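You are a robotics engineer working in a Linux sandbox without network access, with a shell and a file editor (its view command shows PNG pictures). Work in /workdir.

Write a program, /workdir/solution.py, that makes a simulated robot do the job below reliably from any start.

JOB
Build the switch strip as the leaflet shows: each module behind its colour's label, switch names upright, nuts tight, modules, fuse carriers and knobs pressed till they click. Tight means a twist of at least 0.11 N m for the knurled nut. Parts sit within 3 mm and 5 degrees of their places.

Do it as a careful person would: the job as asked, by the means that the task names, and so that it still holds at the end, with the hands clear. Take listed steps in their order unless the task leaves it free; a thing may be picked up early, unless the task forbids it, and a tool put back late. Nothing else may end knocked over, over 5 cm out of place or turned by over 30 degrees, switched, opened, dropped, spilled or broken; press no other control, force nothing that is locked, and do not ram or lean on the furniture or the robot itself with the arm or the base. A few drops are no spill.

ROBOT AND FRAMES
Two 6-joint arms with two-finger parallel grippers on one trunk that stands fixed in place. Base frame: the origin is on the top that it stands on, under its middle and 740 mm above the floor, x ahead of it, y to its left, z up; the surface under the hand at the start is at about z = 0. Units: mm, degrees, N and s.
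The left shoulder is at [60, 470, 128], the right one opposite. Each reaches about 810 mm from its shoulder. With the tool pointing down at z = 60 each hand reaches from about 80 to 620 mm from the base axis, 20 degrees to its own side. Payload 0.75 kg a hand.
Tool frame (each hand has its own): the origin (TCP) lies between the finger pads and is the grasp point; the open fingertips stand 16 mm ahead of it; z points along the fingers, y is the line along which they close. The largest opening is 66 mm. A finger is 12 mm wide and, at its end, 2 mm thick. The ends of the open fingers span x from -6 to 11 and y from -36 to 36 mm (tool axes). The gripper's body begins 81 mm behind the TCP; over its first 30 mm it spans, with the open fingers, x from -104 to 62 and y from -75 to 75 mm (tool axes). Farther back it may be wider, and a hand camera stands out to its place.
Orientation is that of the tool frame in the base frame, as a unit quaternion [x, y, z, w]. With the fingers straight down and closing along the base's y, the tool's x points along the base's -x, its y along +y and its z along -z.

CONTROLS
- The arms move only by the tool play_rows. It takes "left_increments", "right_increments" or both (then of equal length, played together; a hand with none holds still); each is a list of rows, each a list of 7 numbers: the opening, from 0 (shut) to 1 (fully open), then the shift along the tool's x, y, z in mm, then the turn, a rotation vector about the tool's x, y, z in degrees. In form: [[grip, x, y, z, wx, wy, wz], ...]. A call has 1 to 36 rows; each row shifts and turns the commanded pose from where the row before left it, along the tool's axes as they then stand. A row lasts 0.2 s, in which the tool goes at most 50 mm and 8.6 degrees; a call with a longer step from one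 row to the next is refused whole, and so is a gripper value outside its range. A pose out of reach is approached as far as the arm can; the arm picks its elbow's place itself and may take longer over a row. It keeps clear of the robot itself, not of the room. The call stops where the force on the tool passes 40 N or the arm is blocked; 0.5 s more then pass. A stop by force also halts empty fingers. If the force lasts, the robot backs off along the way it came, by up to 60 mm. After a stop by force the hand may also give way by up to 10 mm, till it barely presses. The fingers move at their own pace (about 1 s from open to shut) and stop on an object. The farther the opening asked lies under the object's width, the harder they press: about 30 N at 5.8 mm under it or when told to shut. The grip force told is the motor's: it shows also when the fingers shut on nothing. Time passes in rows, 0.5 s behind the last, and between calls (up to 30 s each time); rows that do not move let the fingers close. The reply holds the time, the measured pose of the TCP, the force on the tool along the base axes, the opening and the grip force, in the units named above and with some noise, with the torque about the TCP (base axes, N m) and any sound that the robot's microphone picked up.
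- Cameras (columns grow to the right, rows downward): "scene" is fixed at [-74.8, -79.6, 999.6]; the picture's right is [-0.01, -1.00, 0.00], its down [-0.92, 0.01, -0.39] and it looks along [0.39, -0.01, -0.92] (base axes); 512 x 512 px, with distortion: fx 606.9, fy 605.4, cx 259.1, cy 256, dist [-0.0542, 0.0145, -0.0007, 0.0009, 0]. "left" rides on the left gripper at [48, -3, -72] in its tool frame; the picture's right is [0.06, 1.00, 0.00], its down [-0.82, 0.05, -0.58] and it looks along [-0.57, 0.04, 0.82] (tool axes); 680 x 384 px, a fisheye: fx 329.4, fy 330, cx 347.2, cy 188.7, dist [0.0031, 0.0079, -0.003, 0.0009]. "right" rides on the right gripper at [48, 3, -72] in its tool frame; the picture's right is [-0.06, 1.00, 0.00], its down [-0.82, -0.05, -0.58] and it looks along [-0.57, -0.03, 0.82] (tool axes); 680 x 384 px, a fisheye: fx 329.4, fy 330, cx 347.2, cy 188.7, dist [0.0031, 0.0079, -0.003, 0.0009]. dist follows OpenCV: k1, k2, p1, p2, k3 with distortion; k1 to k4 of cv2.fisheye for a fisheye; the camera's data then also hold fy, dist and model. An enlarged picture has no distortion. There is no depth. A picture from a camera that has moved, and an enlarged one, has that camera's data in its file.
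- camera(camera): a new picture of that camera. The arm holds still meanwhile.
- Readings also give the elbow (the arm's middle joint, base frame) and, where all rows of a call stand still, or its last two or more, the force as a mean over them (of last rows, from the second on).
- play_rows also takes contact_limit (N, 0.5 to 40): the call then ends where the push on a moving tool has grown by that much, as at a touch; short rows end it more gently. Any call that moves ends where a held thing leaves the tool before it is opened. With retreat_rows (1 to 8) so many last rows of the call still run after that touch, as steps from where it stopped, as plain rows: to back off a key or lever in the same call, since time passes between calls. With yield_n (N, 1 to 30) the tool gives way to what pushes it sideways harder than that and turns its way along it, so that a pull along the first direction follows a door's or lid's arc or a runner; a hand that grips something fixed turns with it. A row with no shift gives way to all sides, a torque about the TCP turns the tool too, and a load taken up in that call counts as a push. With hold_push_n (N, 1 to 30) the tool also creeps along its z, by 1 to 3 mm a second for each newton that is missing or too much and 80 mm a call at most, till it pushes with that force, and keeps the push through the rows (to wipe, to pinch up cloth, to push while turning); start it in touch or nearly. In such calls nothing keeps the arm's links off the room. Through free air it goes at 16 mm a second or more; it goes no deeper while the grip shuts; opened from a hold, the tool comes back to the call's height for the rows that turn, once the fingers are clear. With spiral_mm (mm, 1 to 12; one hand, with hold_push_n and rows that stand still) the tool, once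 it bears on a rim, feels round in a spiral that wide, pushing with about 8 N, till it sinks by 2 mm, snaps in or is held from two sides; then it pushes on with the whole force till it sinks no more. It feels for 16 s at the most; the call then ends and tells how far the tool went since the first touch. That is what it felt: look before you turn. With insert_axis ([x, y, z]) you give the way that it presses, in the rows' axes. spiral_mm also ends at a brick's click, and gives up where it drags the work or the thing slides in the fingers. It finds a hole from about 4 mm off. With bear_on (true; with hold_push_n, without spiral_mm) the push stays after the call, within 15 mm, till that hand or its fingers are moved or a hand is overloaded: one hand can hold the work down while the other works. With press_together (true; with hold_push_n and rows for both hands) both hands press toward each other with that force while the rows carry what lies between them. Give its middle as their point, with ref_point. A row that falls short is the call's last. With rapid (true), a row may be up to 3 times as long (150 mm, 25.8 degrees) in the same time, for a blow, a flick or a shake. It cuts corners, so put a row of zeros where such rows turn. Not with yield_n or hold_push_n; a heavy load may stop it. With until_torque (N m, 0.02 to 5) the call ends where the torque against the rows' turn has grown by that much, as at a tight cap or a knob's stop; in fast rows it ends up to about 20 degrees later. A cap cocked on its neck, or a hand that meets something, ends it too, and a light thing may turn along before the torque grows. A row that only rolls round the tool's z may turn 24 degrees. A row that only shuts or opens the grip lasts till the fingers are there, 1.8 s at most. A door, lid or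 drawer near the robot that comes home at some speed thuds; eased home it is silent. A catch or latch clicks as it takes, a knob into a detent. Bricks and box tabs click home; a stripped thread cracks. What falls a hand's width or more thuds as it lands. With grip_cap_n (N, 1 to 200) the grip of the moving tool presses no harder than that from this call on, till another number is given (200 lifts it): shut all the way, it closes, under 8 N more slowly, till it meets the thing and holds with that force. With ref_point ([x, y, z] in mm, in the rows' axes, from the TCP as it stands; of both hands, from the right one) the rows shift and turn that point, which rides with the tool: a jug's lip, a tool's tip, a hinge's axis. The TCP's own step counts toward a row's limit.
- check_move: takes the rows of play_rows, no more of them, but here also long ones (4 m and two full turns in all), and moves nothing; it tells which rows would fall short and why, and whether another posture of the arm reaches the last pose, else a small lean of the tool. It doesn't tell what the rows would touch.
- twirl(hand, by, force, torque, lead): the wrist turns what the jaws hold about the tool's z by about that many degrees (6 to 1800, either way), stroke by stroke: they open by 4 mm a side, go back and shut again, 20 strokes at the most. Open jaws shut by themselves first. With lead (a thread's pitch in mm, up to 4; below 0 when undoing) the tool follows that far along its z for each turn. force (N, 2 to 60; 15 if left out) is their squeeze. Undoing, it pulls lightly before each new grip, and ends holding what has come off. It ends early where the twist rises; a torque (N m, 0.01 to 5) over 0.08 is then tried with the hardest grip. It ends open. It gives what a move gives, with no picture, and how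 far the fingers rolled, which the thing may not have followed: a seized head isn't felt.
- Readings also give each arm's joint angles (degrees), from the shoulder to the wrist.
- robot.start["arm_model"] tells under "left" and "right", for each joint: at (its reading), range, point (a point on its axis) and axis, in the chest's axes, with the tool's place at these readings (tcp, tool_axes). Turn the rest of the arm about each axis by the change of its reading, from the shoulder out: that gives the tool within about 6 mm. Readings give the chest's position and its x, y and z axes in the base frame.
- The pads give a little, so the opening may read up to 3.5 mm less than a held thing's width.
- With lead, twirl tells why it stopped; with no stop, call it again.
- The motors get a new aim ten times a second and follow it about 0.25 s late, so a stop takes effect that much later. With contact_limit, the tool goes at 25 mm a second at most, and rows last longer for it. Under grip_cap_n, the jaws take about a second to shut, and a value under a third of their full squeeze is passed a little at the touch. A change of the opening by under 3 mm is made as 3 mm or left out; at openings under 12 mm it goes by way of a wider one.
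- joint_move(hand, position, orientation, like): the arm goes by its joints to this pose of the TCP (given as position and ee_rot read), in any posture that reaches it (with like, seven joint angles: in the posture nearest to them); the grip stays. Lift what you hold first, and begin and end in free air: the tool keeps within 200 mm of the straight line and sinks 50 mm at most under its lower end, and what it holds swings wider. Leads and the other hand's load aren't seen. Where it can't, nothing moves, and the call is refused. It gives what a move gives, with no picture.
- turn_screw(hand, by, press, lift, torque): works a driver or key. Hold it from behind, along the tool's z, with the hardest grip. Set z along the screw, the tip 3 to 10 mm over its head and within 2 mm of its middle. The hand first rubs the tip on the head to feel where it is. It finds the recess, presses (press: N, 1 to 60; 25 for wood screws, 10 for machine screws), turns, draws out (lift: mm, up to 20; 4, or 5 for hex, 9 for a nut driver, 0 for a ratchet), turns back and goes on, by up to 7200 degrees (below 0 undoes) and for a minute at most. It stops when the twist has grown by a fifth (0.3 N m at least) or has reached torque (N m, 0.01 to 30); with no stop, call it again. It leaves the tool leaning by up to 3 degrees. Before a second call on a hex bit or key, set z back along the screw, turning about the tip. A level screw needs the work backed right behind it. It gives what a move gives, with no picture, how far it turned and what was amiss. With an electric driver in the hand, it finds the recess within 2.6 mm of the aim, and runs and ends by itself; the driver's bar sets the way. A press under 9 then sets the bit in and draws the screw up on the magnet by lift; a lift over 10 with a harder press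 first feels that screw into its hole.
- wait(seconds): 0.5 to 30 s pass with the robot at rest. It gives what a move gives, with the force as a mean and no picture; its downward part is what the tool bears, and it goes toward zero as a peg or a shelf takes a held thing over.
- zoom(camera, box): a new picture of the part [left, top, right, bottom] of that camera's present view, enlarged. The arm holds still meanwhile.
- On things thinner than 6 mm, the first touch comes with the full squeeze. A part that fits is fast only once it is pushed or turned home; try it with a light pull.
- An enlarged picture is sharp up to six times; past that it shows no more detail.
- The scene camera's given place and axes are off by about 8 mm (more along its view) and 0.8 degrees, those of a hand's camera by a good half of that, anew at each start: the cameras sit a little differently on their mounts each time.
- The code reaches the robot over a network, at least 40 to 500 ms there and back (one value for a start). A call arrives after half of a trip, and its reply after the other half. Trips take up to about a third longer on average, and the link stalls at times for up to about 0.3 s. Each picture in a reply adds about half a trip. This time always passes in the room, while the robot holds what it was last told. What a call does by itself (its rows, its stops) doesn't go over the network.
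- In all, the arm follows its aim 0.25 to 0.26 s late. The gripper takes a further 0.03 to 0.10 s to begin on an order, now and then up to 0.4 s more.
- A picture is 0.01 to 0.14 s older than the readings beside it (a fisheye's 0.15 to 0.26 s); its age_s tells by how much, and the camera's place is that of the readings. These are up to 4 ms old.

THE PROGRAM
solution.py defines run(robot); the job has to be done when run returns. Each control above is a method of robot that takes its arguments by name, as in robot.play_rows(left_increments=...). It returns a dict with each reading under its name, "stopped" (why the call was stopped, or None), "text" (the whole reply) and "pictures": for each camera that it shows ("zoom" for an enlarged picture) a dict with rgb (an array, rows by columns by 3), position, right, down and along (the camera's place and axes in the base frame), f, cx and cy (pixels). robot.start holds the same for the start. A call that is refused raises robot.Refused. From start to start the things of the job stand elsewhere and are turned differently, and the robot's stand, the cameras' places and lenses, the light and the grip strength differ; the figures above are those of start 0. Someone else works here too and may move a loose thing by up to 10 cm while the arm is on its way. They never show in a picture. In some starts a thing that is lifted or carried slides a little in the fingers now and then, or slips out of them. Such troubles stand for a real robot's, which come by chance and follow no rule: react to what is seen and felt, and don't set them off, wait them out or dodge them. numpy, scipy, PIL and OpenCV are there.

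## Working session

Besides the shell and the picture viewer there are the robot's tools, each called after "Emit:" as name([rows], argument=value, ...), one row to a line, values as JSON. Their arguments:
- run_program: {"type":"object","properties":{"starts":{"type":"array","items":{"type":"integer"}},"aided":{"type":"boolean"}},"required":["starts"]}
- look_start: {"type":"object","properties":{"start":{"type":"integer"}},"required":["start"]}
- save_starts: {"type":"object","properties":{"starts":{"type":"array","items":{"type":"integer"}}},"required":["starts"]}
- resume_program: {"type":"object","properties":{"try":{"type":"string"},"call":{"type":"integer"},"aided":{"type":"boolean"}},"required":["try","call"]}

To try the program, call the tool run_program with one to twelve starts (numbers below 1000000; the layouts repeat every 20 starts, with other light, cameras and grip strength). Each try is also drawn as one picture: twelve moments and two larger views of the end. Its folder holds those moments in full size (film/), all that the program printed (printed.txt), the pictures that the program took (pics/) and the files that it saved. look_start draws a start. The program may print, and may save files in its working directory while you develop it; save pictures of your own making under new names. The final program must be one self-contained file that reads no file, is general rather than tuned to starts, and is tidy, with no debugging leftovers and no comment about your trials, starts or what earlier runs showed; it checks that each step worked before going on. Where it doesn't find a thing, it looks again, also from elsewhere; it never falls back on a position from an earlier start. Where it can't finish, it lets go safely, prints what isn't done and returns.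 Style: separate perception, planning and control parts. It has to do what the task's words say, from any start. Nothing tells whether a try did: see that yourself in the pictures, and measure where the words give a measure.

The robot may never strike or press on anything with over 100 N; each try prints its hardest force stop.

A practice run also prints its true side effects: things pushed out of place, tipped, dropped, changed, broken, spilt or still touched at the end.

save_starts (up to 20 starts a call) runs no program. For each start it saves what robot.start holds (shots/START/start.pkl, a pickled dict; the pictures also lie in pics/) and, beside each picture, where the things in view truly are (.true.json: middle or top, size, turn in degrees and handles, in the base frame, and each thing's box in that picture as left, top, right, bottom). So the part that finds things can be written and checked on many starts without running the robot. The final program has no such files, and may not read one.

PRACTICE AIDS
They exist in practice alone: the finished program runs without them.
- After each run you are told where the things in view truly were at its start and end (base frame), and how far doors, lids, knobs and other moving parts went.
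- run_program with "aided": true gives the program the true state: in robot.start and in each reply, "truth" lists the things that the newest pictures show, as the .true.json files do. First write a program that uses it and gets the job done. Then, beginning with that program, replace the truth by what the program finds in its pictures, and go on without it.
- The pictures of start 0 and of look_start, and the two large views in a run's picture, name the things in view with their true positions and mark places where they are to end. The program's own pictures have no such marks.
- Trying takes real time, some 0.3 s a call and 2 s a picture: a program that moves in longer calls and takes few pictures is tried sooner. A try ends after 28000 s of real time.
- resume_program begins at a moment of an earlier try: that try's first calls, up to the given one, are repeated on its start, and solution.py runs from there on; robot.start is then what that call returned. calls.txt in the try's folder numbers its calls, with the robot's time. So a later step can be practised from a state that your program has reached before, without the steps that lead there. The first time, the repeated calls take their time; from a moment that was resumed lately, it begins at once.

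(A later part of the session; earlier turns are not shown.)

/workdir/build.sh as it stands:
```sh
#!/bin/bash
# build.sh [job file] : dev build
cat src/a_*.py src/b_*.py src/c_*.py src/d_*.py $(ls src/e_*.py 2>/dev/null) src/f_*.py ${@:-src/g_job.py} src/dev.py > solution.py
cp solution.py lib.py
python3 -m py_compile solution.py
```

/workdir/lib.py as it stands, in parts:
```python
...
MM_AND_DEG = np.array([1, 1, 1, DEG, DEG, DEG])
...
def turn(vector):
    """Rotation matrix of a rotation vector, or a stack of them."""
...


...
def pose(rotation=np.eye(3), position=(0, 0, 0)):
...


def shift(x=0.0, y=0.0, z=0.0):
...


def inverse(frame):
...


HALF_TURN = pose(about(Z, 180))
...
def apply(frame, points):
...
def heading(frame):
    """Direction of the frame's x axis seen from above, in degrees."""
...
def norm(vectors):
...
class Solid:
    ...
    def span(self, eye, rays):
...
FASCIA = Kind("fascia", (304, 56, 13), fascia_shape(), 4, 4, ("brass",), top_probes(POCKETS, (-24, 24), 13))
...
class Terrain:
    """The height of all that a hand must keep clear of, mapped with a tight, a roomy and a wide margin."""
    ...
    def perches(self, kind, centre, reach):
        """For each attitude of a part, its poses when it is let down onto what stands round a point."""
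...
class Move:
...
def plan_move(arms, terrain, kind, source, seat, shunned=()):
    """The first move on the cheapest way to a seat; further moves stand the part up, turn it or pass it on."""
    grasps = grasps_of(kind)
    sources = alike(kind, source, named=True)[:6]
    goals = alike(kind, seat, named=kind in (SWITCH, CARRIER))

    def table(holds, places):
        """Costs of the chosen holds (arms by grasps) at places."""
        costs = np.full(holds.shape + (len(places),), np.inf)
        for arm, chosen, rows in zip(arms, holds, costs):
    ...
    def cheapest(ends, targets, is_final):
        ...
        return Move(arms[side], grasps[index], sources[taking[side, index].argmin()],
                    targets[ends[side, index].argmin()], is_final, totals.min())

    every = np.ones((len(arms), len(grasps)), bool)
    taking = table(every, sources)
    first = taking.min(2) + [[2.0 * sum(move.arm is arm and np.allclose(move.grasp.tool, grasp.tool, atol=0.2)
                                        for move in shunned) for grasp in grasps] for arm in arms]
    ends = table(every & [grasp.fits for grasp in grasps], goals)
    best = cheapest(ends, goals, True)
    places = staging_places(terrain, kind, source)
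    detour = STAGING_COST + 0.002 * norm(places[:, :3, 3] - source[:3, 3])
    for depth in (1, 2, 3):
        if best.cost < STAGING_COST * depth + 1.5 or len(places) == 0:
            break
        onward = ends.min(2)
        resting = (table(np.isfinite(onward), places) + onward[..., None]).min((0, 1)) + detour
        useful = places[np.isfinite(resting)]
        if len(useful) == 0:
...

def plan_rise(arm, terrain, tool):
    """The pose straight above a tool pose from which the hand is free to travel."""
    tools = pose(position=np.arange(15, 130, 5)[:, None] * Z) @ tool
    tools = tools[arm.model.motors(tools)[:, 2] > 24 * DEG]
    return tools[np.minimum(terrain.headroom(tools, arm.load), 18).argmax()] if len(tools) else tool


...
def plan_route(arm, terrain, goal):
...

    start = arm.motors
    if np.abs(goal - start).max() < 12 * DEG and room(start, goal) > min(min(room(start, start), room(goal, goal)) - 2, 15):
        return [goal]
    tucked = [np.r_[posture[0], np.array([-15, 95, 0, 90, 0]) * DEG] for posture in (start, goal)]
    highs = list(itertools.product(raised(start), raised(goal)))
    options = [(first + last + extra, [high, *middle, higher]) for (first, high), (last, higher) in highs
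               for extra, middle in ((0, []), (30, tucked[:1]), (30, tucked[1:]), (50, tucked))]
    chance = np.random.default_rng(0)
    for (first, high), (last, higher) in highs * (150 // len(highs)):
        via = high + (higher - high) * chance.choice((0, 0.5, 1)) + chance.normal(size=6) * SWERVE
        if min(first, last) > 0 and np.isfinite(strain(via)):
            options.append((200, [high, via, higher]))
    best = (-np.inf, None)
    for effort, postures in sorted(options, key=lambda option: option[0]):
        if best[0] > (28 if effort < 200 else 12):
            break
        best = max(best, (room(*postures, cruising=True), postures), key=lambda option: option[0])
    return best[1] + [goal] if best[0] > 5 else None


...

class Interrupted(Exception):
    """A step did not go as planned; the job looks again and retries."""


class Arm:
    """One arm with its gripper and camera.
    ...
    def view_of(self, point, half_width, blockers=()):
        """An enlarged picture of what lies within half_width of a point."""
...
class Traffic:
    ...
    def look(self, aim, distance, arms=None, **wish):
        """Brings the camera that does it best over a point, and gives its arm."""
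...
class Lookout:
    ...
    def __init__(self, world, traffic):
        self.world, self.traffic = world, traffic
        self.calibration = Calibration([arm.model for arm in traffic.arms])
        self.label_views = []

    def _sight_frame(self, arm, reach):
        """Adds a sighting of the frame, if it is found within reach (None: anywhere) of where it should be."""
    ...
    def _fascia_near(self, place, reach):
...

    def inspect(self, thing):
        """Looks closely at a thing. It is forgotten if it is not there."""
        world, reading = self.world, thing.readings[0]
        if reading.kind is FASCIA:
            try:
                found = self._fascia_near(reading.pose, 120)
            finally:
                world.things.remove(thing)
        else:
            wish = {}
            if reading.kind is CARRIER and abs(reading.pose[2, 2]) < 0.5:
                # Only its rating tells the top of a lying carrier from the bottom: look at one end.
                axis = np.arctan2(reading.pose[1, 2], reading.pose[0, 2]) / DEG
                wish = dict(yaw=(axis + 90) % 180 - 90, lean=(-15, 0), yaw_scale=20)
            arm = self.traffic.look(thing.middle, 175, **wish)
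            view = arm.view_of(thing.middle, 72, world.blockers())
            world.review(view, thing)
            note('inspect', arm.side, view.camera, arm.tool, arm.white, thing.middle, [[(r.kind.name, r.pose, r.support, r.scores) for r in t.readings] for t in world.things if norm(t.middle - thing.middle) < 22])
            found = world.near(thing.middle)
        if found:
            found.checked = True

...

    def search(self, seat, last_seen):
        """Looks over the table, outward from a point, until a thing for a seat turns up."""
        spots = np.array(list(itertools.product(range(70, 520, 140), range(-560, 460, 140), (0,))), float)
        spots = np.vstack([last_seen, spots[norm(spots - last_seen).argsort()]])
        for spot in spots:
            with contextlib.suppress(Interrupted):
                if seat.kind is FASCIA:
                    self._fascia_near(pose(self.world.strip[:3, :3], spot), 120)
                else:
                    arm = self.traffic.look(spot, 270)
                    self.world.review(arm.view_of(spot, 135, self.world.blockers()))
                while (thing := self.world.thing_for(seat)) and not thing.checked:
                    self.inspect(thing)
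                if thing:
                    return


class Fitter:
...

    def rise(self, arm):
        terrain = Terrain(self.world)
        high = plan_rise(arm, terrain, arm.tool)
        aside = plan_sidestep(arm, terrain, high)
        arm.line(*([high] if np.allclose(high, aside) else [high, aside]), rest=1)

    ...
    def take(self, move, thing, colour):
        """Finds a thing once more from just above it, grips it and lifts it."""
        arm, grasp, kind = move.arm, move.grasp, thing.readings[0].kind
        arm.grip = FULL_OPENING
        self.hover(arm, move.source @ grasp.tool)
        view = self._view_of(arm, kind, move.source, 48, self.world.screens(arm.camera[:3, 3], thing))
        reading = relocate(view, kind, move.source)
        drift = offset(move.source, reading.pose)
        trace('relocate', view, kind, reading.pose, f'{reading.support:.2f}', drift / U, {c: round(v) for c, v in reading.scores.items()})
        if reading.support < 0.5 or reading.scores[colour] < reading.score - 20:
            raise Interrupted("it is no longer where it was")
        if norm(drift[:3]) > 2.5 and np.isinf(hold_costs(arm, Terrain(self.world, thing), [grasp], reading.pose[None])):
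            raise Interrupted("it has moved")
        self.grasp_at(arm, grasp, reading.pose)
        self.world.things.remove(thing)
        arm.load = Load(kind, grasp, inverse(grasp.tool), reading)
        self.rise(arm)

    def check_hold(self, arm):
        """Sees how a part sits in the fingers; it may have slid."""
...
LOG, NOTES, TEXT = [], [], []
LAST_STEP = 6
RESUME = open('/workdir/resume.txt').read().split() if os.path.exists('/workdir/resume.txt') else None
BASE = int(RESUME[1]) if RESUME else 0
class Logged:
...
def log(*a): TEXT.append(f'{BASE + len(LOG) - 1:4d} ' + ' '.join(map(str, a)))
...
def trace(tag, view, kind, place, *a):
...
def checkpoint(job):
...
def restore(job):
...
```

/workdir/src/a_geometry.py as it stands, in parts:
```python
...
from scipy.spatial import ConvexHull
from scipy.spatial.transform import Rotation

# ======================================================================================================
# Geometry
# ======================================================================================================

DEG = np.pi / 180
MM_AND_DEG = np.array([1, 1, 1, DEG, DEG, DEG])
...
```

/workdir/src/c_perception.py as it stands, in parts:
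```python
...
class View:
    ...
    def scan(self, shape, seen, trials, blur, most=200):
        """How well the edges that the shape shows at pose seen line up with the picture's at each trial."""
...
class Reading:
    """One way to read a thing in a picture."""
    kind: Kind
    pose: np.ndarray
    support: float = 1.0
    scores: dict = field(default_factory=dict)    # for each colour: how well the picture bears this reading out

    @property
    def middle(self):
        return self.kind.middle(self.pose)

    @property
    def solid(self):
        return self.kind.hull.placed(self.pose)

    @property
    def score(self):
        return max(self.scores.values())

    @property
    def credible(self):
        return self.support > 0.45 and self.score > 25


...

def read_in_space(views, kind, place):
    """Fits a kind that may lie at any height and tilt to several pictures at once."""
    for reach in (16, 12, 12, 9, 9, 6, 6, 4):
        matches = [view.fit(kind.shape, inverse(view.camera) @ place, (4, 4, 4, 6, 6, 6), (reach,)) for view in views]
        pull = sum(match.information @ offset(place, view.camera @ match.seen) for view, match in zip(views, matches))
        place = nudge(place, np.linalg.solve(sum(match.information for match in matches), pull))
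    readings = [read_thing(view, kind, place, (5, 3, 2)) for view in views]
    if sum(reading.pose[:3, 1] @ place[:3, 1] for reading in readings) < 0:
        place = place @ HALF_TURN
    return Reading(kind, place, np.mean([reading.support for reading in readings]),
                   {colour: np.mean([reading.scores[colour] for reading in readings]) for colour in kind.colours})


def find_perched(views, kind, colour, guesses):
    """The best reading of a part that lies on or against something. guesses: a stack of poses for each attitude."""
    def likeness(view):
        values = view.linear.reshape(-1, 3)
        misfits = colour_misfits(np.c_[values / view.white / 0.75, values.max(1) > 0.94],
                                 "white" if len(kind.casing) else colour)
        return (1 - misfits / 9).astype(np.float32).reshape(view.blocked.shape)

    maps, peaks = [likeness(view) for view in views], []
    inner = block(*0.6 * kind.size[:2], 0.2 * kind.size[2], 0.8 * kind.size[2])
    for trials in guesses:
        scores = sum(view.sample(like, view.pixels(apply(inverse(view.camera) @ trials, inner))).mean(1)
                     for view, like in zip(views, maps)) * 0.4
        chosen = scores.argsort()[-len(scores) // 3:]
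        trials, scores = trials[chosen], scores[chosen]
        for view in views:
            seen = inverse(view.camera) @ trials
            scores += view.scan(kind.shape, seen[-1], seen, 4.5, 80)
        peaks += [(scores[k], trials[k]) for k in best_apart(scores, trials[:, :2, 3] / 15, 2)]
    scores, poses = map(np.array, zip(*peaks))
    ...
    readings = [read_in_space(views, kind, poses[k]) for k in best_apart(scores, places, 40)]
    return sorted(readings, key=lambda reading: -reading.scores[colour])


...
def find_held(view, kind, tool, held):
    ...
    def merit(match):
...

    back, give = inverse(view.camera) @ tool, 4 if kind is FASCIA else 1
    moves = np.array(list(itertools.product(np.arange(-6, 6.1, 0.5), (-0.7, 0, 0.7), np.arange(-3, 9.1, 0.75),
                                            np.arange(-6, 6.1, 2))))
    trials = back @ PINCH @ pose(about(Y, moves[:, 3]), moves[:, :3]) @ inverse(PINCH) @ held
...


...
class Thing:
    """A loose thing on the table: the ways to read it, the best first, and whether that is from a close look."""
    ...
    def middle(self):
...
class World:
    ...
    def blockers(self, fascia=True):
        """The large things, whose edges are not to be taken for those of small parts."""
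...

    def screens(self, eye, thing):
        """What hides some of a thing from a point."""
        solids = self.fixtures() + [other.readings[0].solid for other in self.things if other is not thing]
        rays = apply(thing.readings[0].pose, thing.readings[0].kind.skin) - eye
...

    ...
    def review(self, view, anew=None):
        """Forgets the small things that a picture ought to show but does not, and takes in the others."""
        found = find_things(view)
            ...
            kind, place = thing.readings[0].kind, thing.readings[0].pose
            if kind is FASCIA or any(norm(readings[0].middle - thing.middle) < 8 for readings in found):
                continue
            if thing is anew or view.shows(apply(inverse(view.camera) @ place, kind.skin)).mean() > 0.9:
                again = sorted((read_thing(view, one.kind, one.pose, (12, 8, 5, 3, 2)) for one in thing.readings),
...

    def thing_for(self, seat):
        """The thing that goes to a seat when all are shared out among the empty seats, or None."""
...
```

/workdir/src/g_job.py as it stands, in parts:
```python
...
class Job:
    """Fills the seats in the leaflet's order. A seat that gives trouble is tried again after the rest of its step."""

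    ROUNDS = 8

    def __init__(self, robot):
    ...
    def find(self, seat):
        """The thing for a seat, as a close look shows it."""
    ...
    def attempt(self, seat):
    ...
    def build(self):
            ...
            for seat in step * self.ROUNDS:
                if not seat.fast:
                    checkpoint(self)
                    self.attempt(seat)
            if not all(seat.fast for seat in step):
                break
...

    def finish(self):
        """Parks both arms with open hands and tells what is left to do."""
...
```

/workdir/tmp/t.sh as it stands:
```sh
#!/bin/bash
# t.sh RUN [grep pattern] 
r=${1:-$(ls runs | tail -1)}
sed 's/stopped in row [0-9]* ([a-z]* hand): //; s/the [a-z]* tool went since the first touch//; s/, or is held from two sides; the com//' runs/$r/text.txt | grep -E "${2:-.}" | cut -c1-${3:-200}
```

```bash
cd /workdir && cat > tmp/e.py <<'E'
from tmp.ed import *
sub(P,'''    for reach in (16, 12, 12, 9, 9, 6, 6, 4):''','''    chance = np.random.default_rng(0)
    for size, blur in ((1.0, 4.5), (0.6, 2.5), (0.3, 2.5)):
        jolts = chance.normal(size=(500, 6)) * (2, 2, 2, 6, 6, 6) * MM_AND_DEG * np.linspace(0, size, 500)[:, None]
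        trials = place @ pose(turn(jolts[:, 3:]), jolts[:, :3] + Z * kind.size[2] / 2) @ shift(z=-kind.size[2] / 2)
        place = trials[scan_views(views, kind.shape, trials, blur, 150).argmax()]
    for reach in (9, 7, 5, 4, 4):''')
sub(P,'def read_in_space(','''def scan_views(views, shape, trials, blur, most):
    """The sum over pictures of how well a shape lines up with them at each of some like poses."""
    return sum(view.scan(shape, inverse(view.camera) @ trials[0], inverse(view.camera) @ trials, blur, most)
               for view in views)


def read_in_space(''')
span(P,'        chosen = scores.argsort()','        peaks += [(scores[k], trials[k])','''        chosen = (-scores).argsort()[:len(scores) // 4 + 1]
        trials, scores = trials[chosen], scores[chosen] + scan_views(views, kind.shape, trials[chosen], 4.5, 80)
''')
E
python3 -m tmp.e && ./build.sh && (python3 -m tmp.d1 12 > tmp/o1 & python3 -m tmp.d1 13 > tmp/o2; wait; cat tmp/o1 tmp/o2 | sed 's/BAD \[.\[[^]]*\]/BAD/' | tr -d "'" | sed 's/\[\[[^]]*\]//')
```

```text
037 t lamp 90 18s  0.84 145 z-0.01 cl0] BAD 0.38 -22 z1.00 cl-17]
037 dimmer 90 18s  0.72 113 z0.01 cl0] BAD 0.37 4 z-0.58 cl-4]
038 switch 0 21s  0.73 148 z1.00 cl0] BAD 0.39 -10 z0.94 cl-14]
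038 holder 0 18s  0.87 188 z1.00 cl0] BAD 0.38 -25 z0.90 cl-6]
038 holder 90 24s  0.48 14 z0.08 cl-14] BAD 0.33 -7 z-0.44 cl-14]
038 dimmer 0 20s  0.76 111 z1.00 cl0] BAD 0.22 -48 z1.00 cl-12]
039 t lamp 90 19s  0.76 150 z-0.02 cl-11] BAD []
039 holder 90 18s  0.83 191 z0.00 cl-12] BAD 0.27 -63 z-0.14 cl-25]
039 dimmer 0 19s  0.80 132 z1.00 cl-0] BAD 0.25 -35 z-0.10 cl-19]
039 dimmer 0 18s  0.81 125 z1.00 cl0] BAD 0.19 -52 z-0.08 cl-22]
040 arrier 94 17s  0.85 89 z0.11 cl-1] BAD 0.44 12 z0.19 cl-29]
040 arrier 0 21s  0.85 102 z1.00 cl1] BAD 0.48 -8 z0.94 cl-17]
040 nut 0 9s  0.75 79 z0.99 cl-18] BAD []
040 nut 0 9s  0.73 43 z0.99 cl-1] BAD 0.49 18 z0.10 cl-9]
040 knob 90 8s  0.67 40 z0.01 cl-18] BAD 0.25 8 z0.90 cl-37]
040 knob 10 7s  0.83 73 z0.98 cl-2] BAD []
037 t lamp 90 21s  0.83 140 z-0.02 cl1] BAD 0.36 -10 z-0.07 cl-24]
037 dimmer 90 19s  0.80 163 z0.00 cl-0] BAD 0.26 -16 z-0.16 cl-6]
038 switch 0 18s  0.74 136 z1.00 cl1] BAD 0.37 -38 z-0.24 cl-22]
038 holder 0 17s  0.89 216 z1.00 cl-1] BAD 0.35 -30 z0.92 cl-7]
038 holder 90 17s  0.97 144 z-0.01 cl0] BAD 0.38 -42 z-0.08 cl-27]
038 dimmer 0 18s  0.76 107 z1.00 cl1] BAD 0.31 -36 z0.18 cl-12]
039 t lamp 90 23s  0.90 151 z-0.00 cl-11] BAD 0.35 13 z-0.11 cl-28]
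039 holder 90 19s  0.83 138 z0.00 cl-12] BAD 0.39 -28 z0.19 cl-31]
039 dimmer 0 22s  0.76 150 z1.00 cl-1] BAD 0.19 -44 z-0.69 cl0]
039 dimmer 0 20s  0.79 113 z1.00 cl-0] BAD 0.31 -38 z-0.73 cl-27]
040 arrier 94 17s  0.73 58 z-0.23 cl-3] BAD 0.31 2 z0.09 cl-15]
040 arrier 0 18s  0.83 101 z1.00 cl-0] BAD 0.32 -63 z0.12 cl-27]
040 nut 0 8s  0.70 74 z1.00 cl-17] BAD []
040 nut 0 9s  0.71 45 z1.00 cl-1] BAD 0.49 20 z-0.27 cl-47]
040 knob 90 9s  0.35 1 z0.34 cl-11] BAD 0.40 9 z0.22 cl-22]
040 knob 10 10s  0.84 82 z0.98 cl-2] BAD 0.31 -3 z0.09 cl-17]
```

```bash
cd /workdir && cat > tmp/e.py <<'E'
from tmp.ed import *
sub(P,'''    scores: dict = field(default_factory=dict)    # for each colour: how well the picture bears this reading out
''','''    scores: dict = field(default_factory=dict)    # for each colour: how well the picture bears this reading out
    perched: bool = False                         # whether it may lie on or against something
''')
span(P,'    return Reading(kind, place, np.mean(','def find_perched(','''    scores = {colour: np.mean([reading.scores[colour] for reading in readings]) for colour in kind.colours}
    return Reading(kind, place, np.mean([reading.support for reading in readings]), scores, perched=True)


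''')
sub(P,'"""The best reading of a part that lies on or against something. guesses: a stack of poses for each attitude."""',
 '"""Readings of a part that lies on or against something, the best first. guesses: poses, stacked by attitude."""')
sub(P,'''    return sorted(readings, key=lambda reading: -reading.scores[colour])
''','''    return sorted((one for one in readings if one.support > 0.58 and one.scores[colour] > 32),
                  key=lambda one: -one.scores[colour])
''')
sub(P,'''            if kind is FASCIA or any(norm(readings[0].middle - thing.middle) < 8 for readings in found):
                continue
''','''            seen = any(norm(readings[0].middle - thing.middle) < 8 for readings in found)
            if seen or kind is FASCIA or thing.readings[0].perched:
                continue
''')
sub(P,'''    def screens(self, eye, thing):
        """What hides some of a thing from a point."""
''','''    def accounts_for(self, point):
        """Whether a part is already known to be at a point."""
        fitted = [seat.kind.middle(self.strip @ seat.place) for seat in self.seats if seat.filled]
        return any(norm(middle - point) < 9 for middle in fitted + [thing.middle for thing in self.things])

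    def screens(self, eye, thing):
        """What hides some of a thing on the bare table from a point."""
        if thing.readings[0].perched:
            return []
''')
sub(P,'''np.arange(-3, 9.1, 0.75),
                                            np.arange(-6, 6.1, 2))))''','''np.arange(-3, 9.1, 0.75),
                                            np.arange(-6 * give, 6.1 * give, 2))))''')
sub(P,'4 if kind is FASCIA else 1','3 if kind is FASCIA else 1')
sub(C,'''    def inspect(self, thing):''','''    def _perched_near(self, kind, colour, spot, reach):
        """Looks from two sides for a part that has fallen onto or against something."""
        arm = self.traffic.look(spot, 190)
        views = [arm.view_of(spot, 75)]
        self.traffic.look(spot, 190, [arm], yaw=heading(arm.tool @ HALF_TURN), lean=next(self.slants))
        views.append(arm.view_of(spot, 75))
        for reading in find_perched(views, kind, colour, Terrain(self.world).perches(kind, spot, reach)):
            trace('perched', views[1], kind, reading.pose, f'{reading.support:.2f}', reading.middle, reading.scores)
            if not self.world.accounts_for(reading.middle):
                self.world.things.append(Thing([reading]))
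                return self.world.things[-1]
        return None

    def inspect(self, thing):''')
sub(C,'''                world.things.remove(thing)
        else:
            wish = {}
''','''                world.things.remove(thing)
        elif reading.perched:
            world.things.remove(thing)
            found = self._perched_near(reading.kind, max(reading.scores, key=reading.scores.get), thing.middle, 25)
        else:
            wish = {}
''')
sub(C,'''        self.label_views = []
''','''        self.label_views = []
        self.slants = itertools.cycle([(-12, 0), (10, 28), (10, -28)])
''')
span(C,'    def search(','                while (thing := self.world.thing_for(seat))','''    def _hiding_places(self, last_seen):
        """Points on the strip, the fascia and the loose things round about, where a part may have come to lie."""
        readings = [thing.readings[0] for thing in self.world.things]
        long_parts = [self.world.strip] + [reading.pose for reading in readings if reading.kind is FASCIA]
        points = [apply(place, (x, 0, 30)) for place in long_parts for x in (-135, -45, 45, 135)]
        for point in [last_seen] + [reading.middle for reading in readings]:
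            if norm(points - point).min() > 45:
                points.append(point)
        return [point for point in points if norm(point - last_seen) < 220]

    def search(self, seat, last_seen):
        """Looks over the table and what stands on it, outward from a point, until a thing for a seat turns up."""
        table = np.array([last_seen, *itertools.product(range(70, 520, 140), range(-560, 460, 140), (0,))])
        spots = [(spot, False) for spot in table]
        if seat.kind is not FASCIA:
            spots += [(spot, True) for spot in self._hiding_places(last_seen)]
        for spot, raised in sorted(spots, key=lambda one: norm(one[0] - last_seen) + 70 * one[1]):
            with contextlib.suppress(Interrupted):
                if seat.kind is FASCIA:
                    self._fascia_near(pose(self.world.strip[:3, :3], spot), 120)
                elif raised:
                    self._perched_near(seat.kind, seat.colour, spot, 55)
                else:
                    arm = self.traffic.look(spot, 270)
                    self.world.review(arm.view_of(spot, 135, self.world.blockers()))
''')
sub(E_,'def plan_rise(arm, terrain, tool):','def plan_rise(arm, terrain, tool, room=18):')
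sub(E_,'arm.load), 18).argmax()','arm.load), room).argmax()')
sub(C,'''    def rise(self, arm):
        terrain = Terrain(self.world)
        high = plan_rise(arm, terrain, arm.tool)''','''    def rise(self, arm, room=18):
        terrain = Terrain(self.world)
        high = plan_rise(arm, terrain, arm.tool, room)''')
sub(C,'''        self.rise(arm)
        if arm.load:
            self.put_down''','''        # A part that has slid in the fingers may hang lower than it did.
        self.rise(arm, 55 if arm.load else 18)
        if arm.load:
            self.put_down''')
E
python3 -m tmp.e && ./build.sh && echo "035_start0 63" > resume.txt && sed -i 's/^LAST_STEP = 6/LAST_STEP = int(RESUME_STEP)/' /dev/null; python3 - <<'E'
from tmp.ed import *
sub(DEV,"LAST_STEP = 6\n","")
sub(DEV,"BASE = int(","LAST_STEP = int(RESUME[2]) if RESUME and len(RESUME) > 2 else 6\nBASE = int(")
sub(DEV,"r.support, r.scores) for r in t.readings]","r.support, r.scores, r.perched) for r in t.readings]")
E
./build.sh; echo "035_start0 63 1" > resume.txt
```

```text
sed: couldn't edit /dev/null: not a regular file
```

Emit:
resume_program(try="035_start0", call=63, aided=true)

```text
start 0: the program ran to its end; ended at 795 s after 229 calls; force stops 0; side effects: none; picture: runs/041_start0/film.png
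truly, at the start (base frame, mm): brass fascia middle [446.0, -132.0, 7.0], turned -89.0 degrees; red switch module middle [432.0, -339.0, 20.0], turned -100.0 degrees; yellow switch module middle [363.0, 101.0, 20.0], turned -115.0 degrees; blue switch module middle [139.0, 102.0, 20.0], turned -93.0 degrees; green switch module middle [254.0, 78.0, 20.0], turned -85.0 degrees; white pilot lamp middle [327.0, -411.0, 12.0], turned 113.0 degrees; orange fuse holder middle [284.0, 201.0, 12.0], turned 50.0 degrees; brown fuse holder middle [206.0, -229.0, 12.0], turned -44.0 degrees; black dimmer module middle [138.0, -285.0, 30.0], turned -119.0 degrees; teal dimmer module middle [415.0, 177.0, 12.0], turned -7.0 degrees; orange fuse carrier middle [311.0, -299.0, 14.0], turned -55.0 degrees; brown fuse carrier middle [298.0, -228.0, 14.0], turned -125.0 degrees; knurled nut middle [287.0, -6.0, 5.0], turned -113.0 degrees; knurled nut middle [293.0, -75.0, 5.0], turned -108.0 degrees; dimmer knob middle [292.0, -156.0, 9.0], turned -111.0 degrees; dimmer knob middle [231.0, 2.0, 9.0], turned -82.0 degrees
truly, at the end (base frame, mm): brass fascia middle [446.0, -132.0, 7.0], turned -89.0 degrees; red switch module middle [350.0, -16.0, 28.0], turned -90.0 degrees; yellow switch module middle [350.0, -44.0, 29.0], turned -90.0 degrees; blue switch module middle [350.0, -156.0, 28.0], turned -90.0 degrees; green switch module middle [350.0, -184.0, 29.0], turned -90.0 degrees; white pilot lamp middle [327.0, -411.0, 12.0], turned 113.0 degrees; orange fuse holder middle [284.0, 201.0, 12.0], turned 50.0 degrees; brown fuse holder middle [206.0, -229.0, 12.0], turned -44.0 degrees; black dimmer module middle [138.0, -285.0, 30.0], turned -119.0 degrees; teal dimmer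 module middle [415.0, 177.0, 12.0], turned -7.0 degrees; orange fuse carrier middle [311.0, -299.0, 14.0], turned -55.0 degrees; brown fuse carrier middle [298.0, -228.0, 14.0], turned -125.0 degrees; knurled nut middle [287.0, -6.0, 5.0], turned -113.0 degrees; knurled nut middle [293.0, -75.0, 5.0], turned -108.0 degrees; dimmer knob middle [292.0, -156.0, 9.0], turned -111.0 degrees; dimmer knob middle [231.0, 2.0, 9.0], turned -82.0 degrees
Not done: white pilot lamp at +0 mm, orange fuse holder at -28 mm, brown fuse holder at +28 mm, black dimmer at -130 mm, teal dimmer at +130 mm, brass fascia at +0 mm, orange fuse carrier at -28 mm, brown fuse carrier at +28 mm, steel nut at -130 mm, steel nut at +130 mm, brass knob at -130 mm, brass knob at +130 mm
cpu 81
```

```bash
cd /workdir && tmp/t.sh 041_start0 . 150 | head -24; echo "035_start19 344 2" > resume.txt
```

```text
  63 checkpoint
  65 search red switch at -84 mm
  73 perched 0.71 [ 445.9 -226.8   26. ] {'red': np.float64(115.48750809870644), 'yellow': np.float64(91.14794007498244), 'blue': np.float64(91.147940
  77 perched 0.76 [ 445.9 -227.1   26.8] {'red': np.float64(100.89395842367689), 'yellow': np.float64(57.370079232686905), 'blue': np.float64(57.37007
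  77 == red switch at -84 mm stage 6.3 r [ 445.9 -227.1   26.8] [ 450. -315.    0.] pitch 61 F [-10.9  -2.5  -1.5] op 66.0  
  80 relocate 0.80 [ 0.5 -0.3 -0.7 -0.1 -0.1  0.5] {'red': 187, 'yellow': 129, 'blue': 129, 'green': 129}
  86 shut r [-0.8  0.1 -0.1  0.   0.1 -0.6] F [-5.8 -1.6  3.7] op 39.0  
  90 held 0.76 [ 1.6  0.  -0.4 -0.1 -0.9 -0.5]
  93 down r [ 0.7 -0.9 -0.4 -0.3  0.   0.5] F [0.2 0.5 2.8] op 39.0  
  98 == red switch at -84 mm fit 0.1 r [ 450.7 -315.    16.4] [349.3 -21.    8. ] pitch 0 F [-8.7 -2.1 -1.4] op 66.0  
 100 relocate 0.73 [-0.4 -0.3 -0.5 -0.1  0.  -0.2] {'red': 174, 'yellow': 118, 'blue': 118, 'green': 118}
 105 shut r [-1.7 -0.  -0.8  0.2 -0.2 -0.5] F [ 8.6  3.3 -0.9] op 39.0  
 109 held 0.69 [-1.   0.4 -0.9  0.7 -0.  -0.2]
 111 lined r [ 0.  -0.6 25.4 -0.1  0.3  0.3] F [-3.9 -4.6  0.3] op 39.0  
 112 touch r [-0.6  0.3 18.  -0.2  0.   0.1] F [-1.1 -3.   2. ] op 39.0  
 113 felt r [-0.5 -0.3  7.8 -0.5 -0.4  0.1] F [0.7 0.9 0.5] op 39.0 it sank and bears again  : [0.1, 0.2, -7.3]
 122 tips r [ 0.4  1.4 -8.  -0.3 -0.1  0. ] F [0.5 0.6 6.8] op 34.0  
 123 bear11 r [ 0.4  1.3 -4.4 -0.4  0.  -0.1] F [ 2.1  2.1 19.8] op 34.2  
 124 bear15 r [-0.2  0.7 -0.2 -0.3  0.1 -0.1] F [ 1.8  0.7 25.7] op 33.5  snap
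 126 checkpoint
 129 == yellow switch at -56 mm stage 3.4 l [364.8  95.4  16.7] [180.  45.   0.] pitch 0 F [-10.3   8.6  -1.5] op 66.0  
 131 relocate 0.72 [-0.  -0.3 -0.2 -0.   0.2 -0.1] {'red': 113, 'yellow': 145, 'blue': 113, 'green': 113}
 135 shut l [ 0.2 -0.7 -0.5  0.2  0.1 -0.2] F [ 2.2 -1.8  4.5] op 39.0  
 138 held 0.74 [-0.2 -0.  -0.9 -0.1  0.1  0.4]
```

Emit:
resume_program(try="035_start19", call=344, aided=true)

```text
start 19: the program ran to its end; ended at 1187 s after 92 calls; force stops 0; side effects: none; picture: runs/042_start19/film.png
truly, at the start (base frame, mm): brass fascia middle [449.0, -168.0, 7.0], turned -75.0 degrees; red switch module middle [300.0, -403.0, 12.0], turned -107.0 degrees; yellow switch module middle [243.0, 109.0, 20.0], turned -99.0 degrees; blue switch module middle [313.0, 188.0, 20.0], turned -123.0 degrees; green switch module middle [219.0, -65.0, 20.0], turned -58.0 degrees; white pilot lamp middle [398.0, -422.0, 12.0], turned -173.0 degrees; orange fuse holder middle [502.0, 221.0, 12.0], turned -45.0 degrees; brown fuse holder middle [317.0, -272.0, 12.0], turned 177.0 degrees; black dimmer module middle [193.0, -355.0, 12.0], turned 136.0 degrees; teal dimmer module middle [420.0, 127.0, 30.0], turned -79.0 degrees; orange fuse carrier middle [221.0, -248.0, 14.0], turned -78.0 degrees; brown fuse carrier middle [288.0, -200.0, 14.0], turned -88.0 degrees; knurled nut middle [273.0, 25.0, 5.0], turned -73.0 degrees; knurled nut middle [282.0, -53.0, 5.0], turned -117.0 degrees; dimmer knob middle [287.0, -130.0, 9.0], turned -171.0 degrees; dimmer knob middle [173.0, -158.0, 9.0], turned 34.0 degrees
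truly, at the end (base frame, mm): brass fascia middle [449.0, -168.0, 7.0], turned -75.0 degrees; red switch module middle [350.0, -16.0, 28.0], turned -90.0 degrees; yellow switch module middle [350.0, -44.0, 28.0], turned -90.0 degrees; blue switch module middle [350.0, -156.0, 28.0], turned -90.0 degrees; green switch module middle [350.0, -184.0, 28.0], turned -90.0 degrees; white pilot lamp middle [350.0, -100.0, 28.0], turned 90.0 degrees; orange fuse holder middle [350.0, -72.0, 26.0], turned 90.0 degrees; brown fuse holder middle [350.0, -128.0, 26.0], turned 90.0 degrees; black dimmer module middle [193.0, -355.0, 12.0], turned 136.0 degrees; teal dimmer module middle [420.0, 127.0, 30.0], turned -79.0 degrees; orange fuse carrier middle [221.0, -248.0, 14.0], turned -78.0 degrees; brown fuse carrier middle [288.0, -200.0, 14.0], turned -88.0 degrees; knurled nut middle [273.0, 25.0, 5.0], turned -73.0 degrees; knurled nut middle [282.0, -53.0, 5.0], turned -117.0 degrees; dimmer knob middle [287.0, -130.0, 9.0], turned -171.0 degrees; dimmer knob middle [173.0, -158.0, 9.0], turned 34.0 degrees
Not done: black dimmer at -130 mm, teal dimmer at +130 mm, brass fascia at +0 mm, orange fuse carrier at -28 mm, brown fuse carrier at +28 mm, steel nut at -130 mm, steel nut at +130 mm, brass knob at -130 mm, brass knob at +130 mm
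cpu 262
```

```bash
cd /workdir && tmp/t.sh 042_start19 . 170 | head -12; rm resume.txt
```

```text
 344 checkpoint
 358 shoved r [-2.3 -0.4 -1.5 -0.3 -0.4  0.3] [ 357.9 -281.    27.8] [ 319.3 -270.6   27.8] F [ 7.8  3.3 -2.1] op 4.8  
 362 == brown fuse holder at +28 mm stage 7.0 r [ 290.8 -264.2   12.8] [ 258.8 -258.6   11.9] pitch 0 F [-1.2  0.3 -4.5] op 66.0  
 364 relocate 0.95 [ 0.1 -0.3 -0.1 -0.   0.6  0. ] {'orange': 147, 'brown': 192}
 369 shut r [-0.5 -1.  -0.  -0.2  0.   0.3] F [0.8 1.6 3. ] op 39.4  
 372 held 0.96 [-0.   0.  -0.9  0.1 -0.  -0.3]
 375 down r [-0.8  0.5 -0.1  0.2  0.1  0.2] F [0.  1.5 6.1] op 39.4  
 380 == brown fuse holder at +28 mm stage 4.0 r [ 270.2 -270.7   12.7] [ 270. -270.    0.] pitch 45 F [ 5.7  3.7 -0.6] op 66.0  
 383 relocate 0.88 [ 0.3  0.5  0.9 -0.1  0.1 -0.1] {'orange': 195, 'brown': 243}
 389 shut r [-0.7 -0.3 -0.   0.1 -0.  -0.2] F [ 3.9  0.4 -1.3] op 39.4  
 393 held 0.93 [ 0.8 -0.4  0.1 -0.8  0.2 -0.4]
 399 down r [-2.1 -3.4  1.3 -0.7  0.6 -0.2] F [3.5 3.3 2.6] op 39.4  
```

```bash
cd /workdir && cat > tmp/e.py <<'E'
from tmp.ed import *
sub(E_,'''    best = cheapest(ends, goals, True)
''','''    if np.isinf(ends).all():
        raise Interrupted("something is in the way at its seat")
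    if np.isinf(first).all():
        return None
    best = cheapest(ends, goals, True)
''')
sub(E_,'''"""The first move on the cheapest way to a seat; further moves stand the part up, turn it or pass it on."""''',
'''"""The first move on the cheapest way to a seat, or None. Moves by way of the table stand the part up, turn it
    or pass it on."""''')
sub(C,'''class Interrupted(Exception):
    """A step did not go as planned; the job looks again and retries."""


''','')
sub('/workdir/src/a_geometry.py','import Rotation\n','''import Rotation


class Interrupted(Exception):
    """A step cannot go on as planned; the job looks again and retries."""

''')
sub(G,'''    ROUNDS = 8
''','''    TRIES, ROUNDS = 3, 3
''')
sub(G,'''                if not seat.fast:
                    checkpoint(self)
                    self.attempt(seat)
''','''                for _ in range(self.TRIES):
                    if not seat.fast:
                        checkpoint(self)
                        self.attempt(seat)
''')
sub(G,'A seat that gives trouble is tried again after the rest of its step.','One that keeps giving trouble waits for the rest of its step.')
E
python3 -m tmp.e; cat > tmp/j_pick.py <<'E'


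def run(robot):
    job = Job(robot); restore(job); w = job.world
    w.things = [t for t in w.things if 'none' not in t.readings[0].scores]
    drops = [n for n in pickle.load(open(f'/workdir/runs/{RESUME[0]}/log.pkl', 'rb'))[1] if n[1] == 'drop']
    used = []
    for n in drops:
        seat = next(s for s in w.seats if s.kind.name == n[2] and s.colour == n[3] and s not in used and w.thing_for(s) is None); used.append(seat)
        job.last_seen[seat] = n[4]
        try: print(seat, job.find(seat).middle, n[5]['centre'])
        except Interrupted as e: print(seat, e)
    job.build(); job.finish()
E
./build.sh src/g_job.py tmp/j_pick.py; echo "040_start10 589" > resume.txt; tail -2 runs/040_start10/calls.txt runs/039_start13/calls.txt runs/038_start15/calls.txt | cut -c1-80
```

```text
tail: option used in invalid context -- 2
```

Emit:
resume_program(try="040_start10", call=589, aided=true)

```text
start 10: the program ran to its end; ended at 2957 s after 603 calls; force stops 0; side effects: none; picture: runs/043_start10/film.png
truly, at the start (base frame, mm): brass fascia middle [382.0, -158.0, 7.0], turned 83.0 degrees; red switch module middle [191.0, -370.0, 20.0], turned -78.0 degrees; yellow switch module middle [442.0, 79.0, 20.0], turned -110.0 degrees; blue switch module middle [278.0, 232.0, 20.0], turned -119.0 degrees; green switch module middle [226.0, 54.0, 20.0], turned -61.0 degrees; white pilot lamp middle [64.0, -208.0, 12.0], turned -167.0 degrees; orange fuse holder middle [322.0, 297.0, 12.0], turned -172.0 degrees; brown fuse holder middle [106.0, 40.0, 12.0], turned -141.0 degrees; black dimmer module middle [250.0, -372.0, 30.0], turned -101.0 degrees; teal dimmer module middle [328.0, 178.0, 30.0], turned -88.0 degrees; orange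 fuse carrier middle [256.0, -284.0, 6.0], turned -9.0 degrees; brown fuse carrier middle [180.0, -181.0, 14.0], turned -103.0 degrees; knurled nut middle [148.0, -129.0, 5.0], turned -88.0 degrees; knurled nut middle [256.0, -73.0, 5.0], turned -60.0 degrees; dimmer knob middle [208.0, -127.0, 9.0], turned -163.0 degrees; dimmer knob middle [165.0, -74.0, 9.0], turned -114.0 degrees
truly, at the end (base frame, mm): brass fascia middle [300.0, -100.0, 37.0], turned -90.0 degrees; red switch module middle [300.0, -16.0, 28.0], turned -90.0 degrees; yellow switch module middle [300.0, -44.0, 28.0], turned -91.0 degrees; blue switch module middle [300.0, -156.0, 28.0], turned -90.0 degrees; green switch module middle [300.0, -184.0, 28.0], turned -90.0 degrees; white pilot lamp middle [300.0, -100.0, 28.0], turned -91.0 degrees; orange fuse holder middle [300.0, -72.0, 26.0], turned -91.0 degrees; brown fuse holder middle [300.0, -128.0, 26.0], turned 90.0 degrees; black dimmer module middle [300.0, 30.0, 38.0], turned -90.0 degrees; teal dimmer module middle [300.0, -230.0, 38.0], turned -90.0 degrees; orange fuse carrier middle [300.0, -72.0, 42.0], turned -90.0 degrees; brown fuse carrier middle [300.0, -128.0, 41.0], turned -90.0 degrees; knurled nut middle [300.0, -230.0, 48.0], turned 63.0 degrees; knurled nut middle [300.0, 30.0, 49.0], turned -137.0 degrees; dimmer knob middle [300.0, -230.0, 66.0], turned -125.0 degrees; dimmer knob middle [300.0, 30.0, 66.0], turned 133.0 degrees
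orange fuse carrier at -28 mm [299.4 -22.4  53.2] [298.0, -21.0, 53.0]
brown fuse carrier at +28 mm [289.2 -78.8  57.8] [288.0, -77.0, 58.0]
steel nut at -130 mm [302.4  28.3  53.8] [300.0, 30.0, 55.0]
steel nut at +130 mm [302.4  28.3  53.8] [309.0, -125.0, 49.0]
brass knob at -130 mm [ 284.2 -177.8   54.8] [315.0, -234.0, 57.0]
brass knob at +130 mm [ 314.  -229.3   56.6] [283.0, -177.0, 54.0]
orange fuse carrier at -28 mm: something is in the way at its seat
orange fuse carrier at -28 mm: something is in the way at its seat
orange fuse carrier at -28 mm: something is in the way at its seat
brown fuse carrier at +28 mm: something is in the way at its seat
brown fuse carrier at +28 mm: something is in the way at its seat
brown fuse carrier at +28 mm: something is in the way at its seat
orange fuse carrier at -28 mm: something is in the way at its seat
orange fuse carrier at -28 mm: something is in the way at its seat
orange fuse carrier at -28 mm: something is in the way at its seat
brass knob at +130 mm: it is no longer where it was
brass knob at +130 mm: it is nowhere to be seen
The switch strip is built.
cpu 385
```

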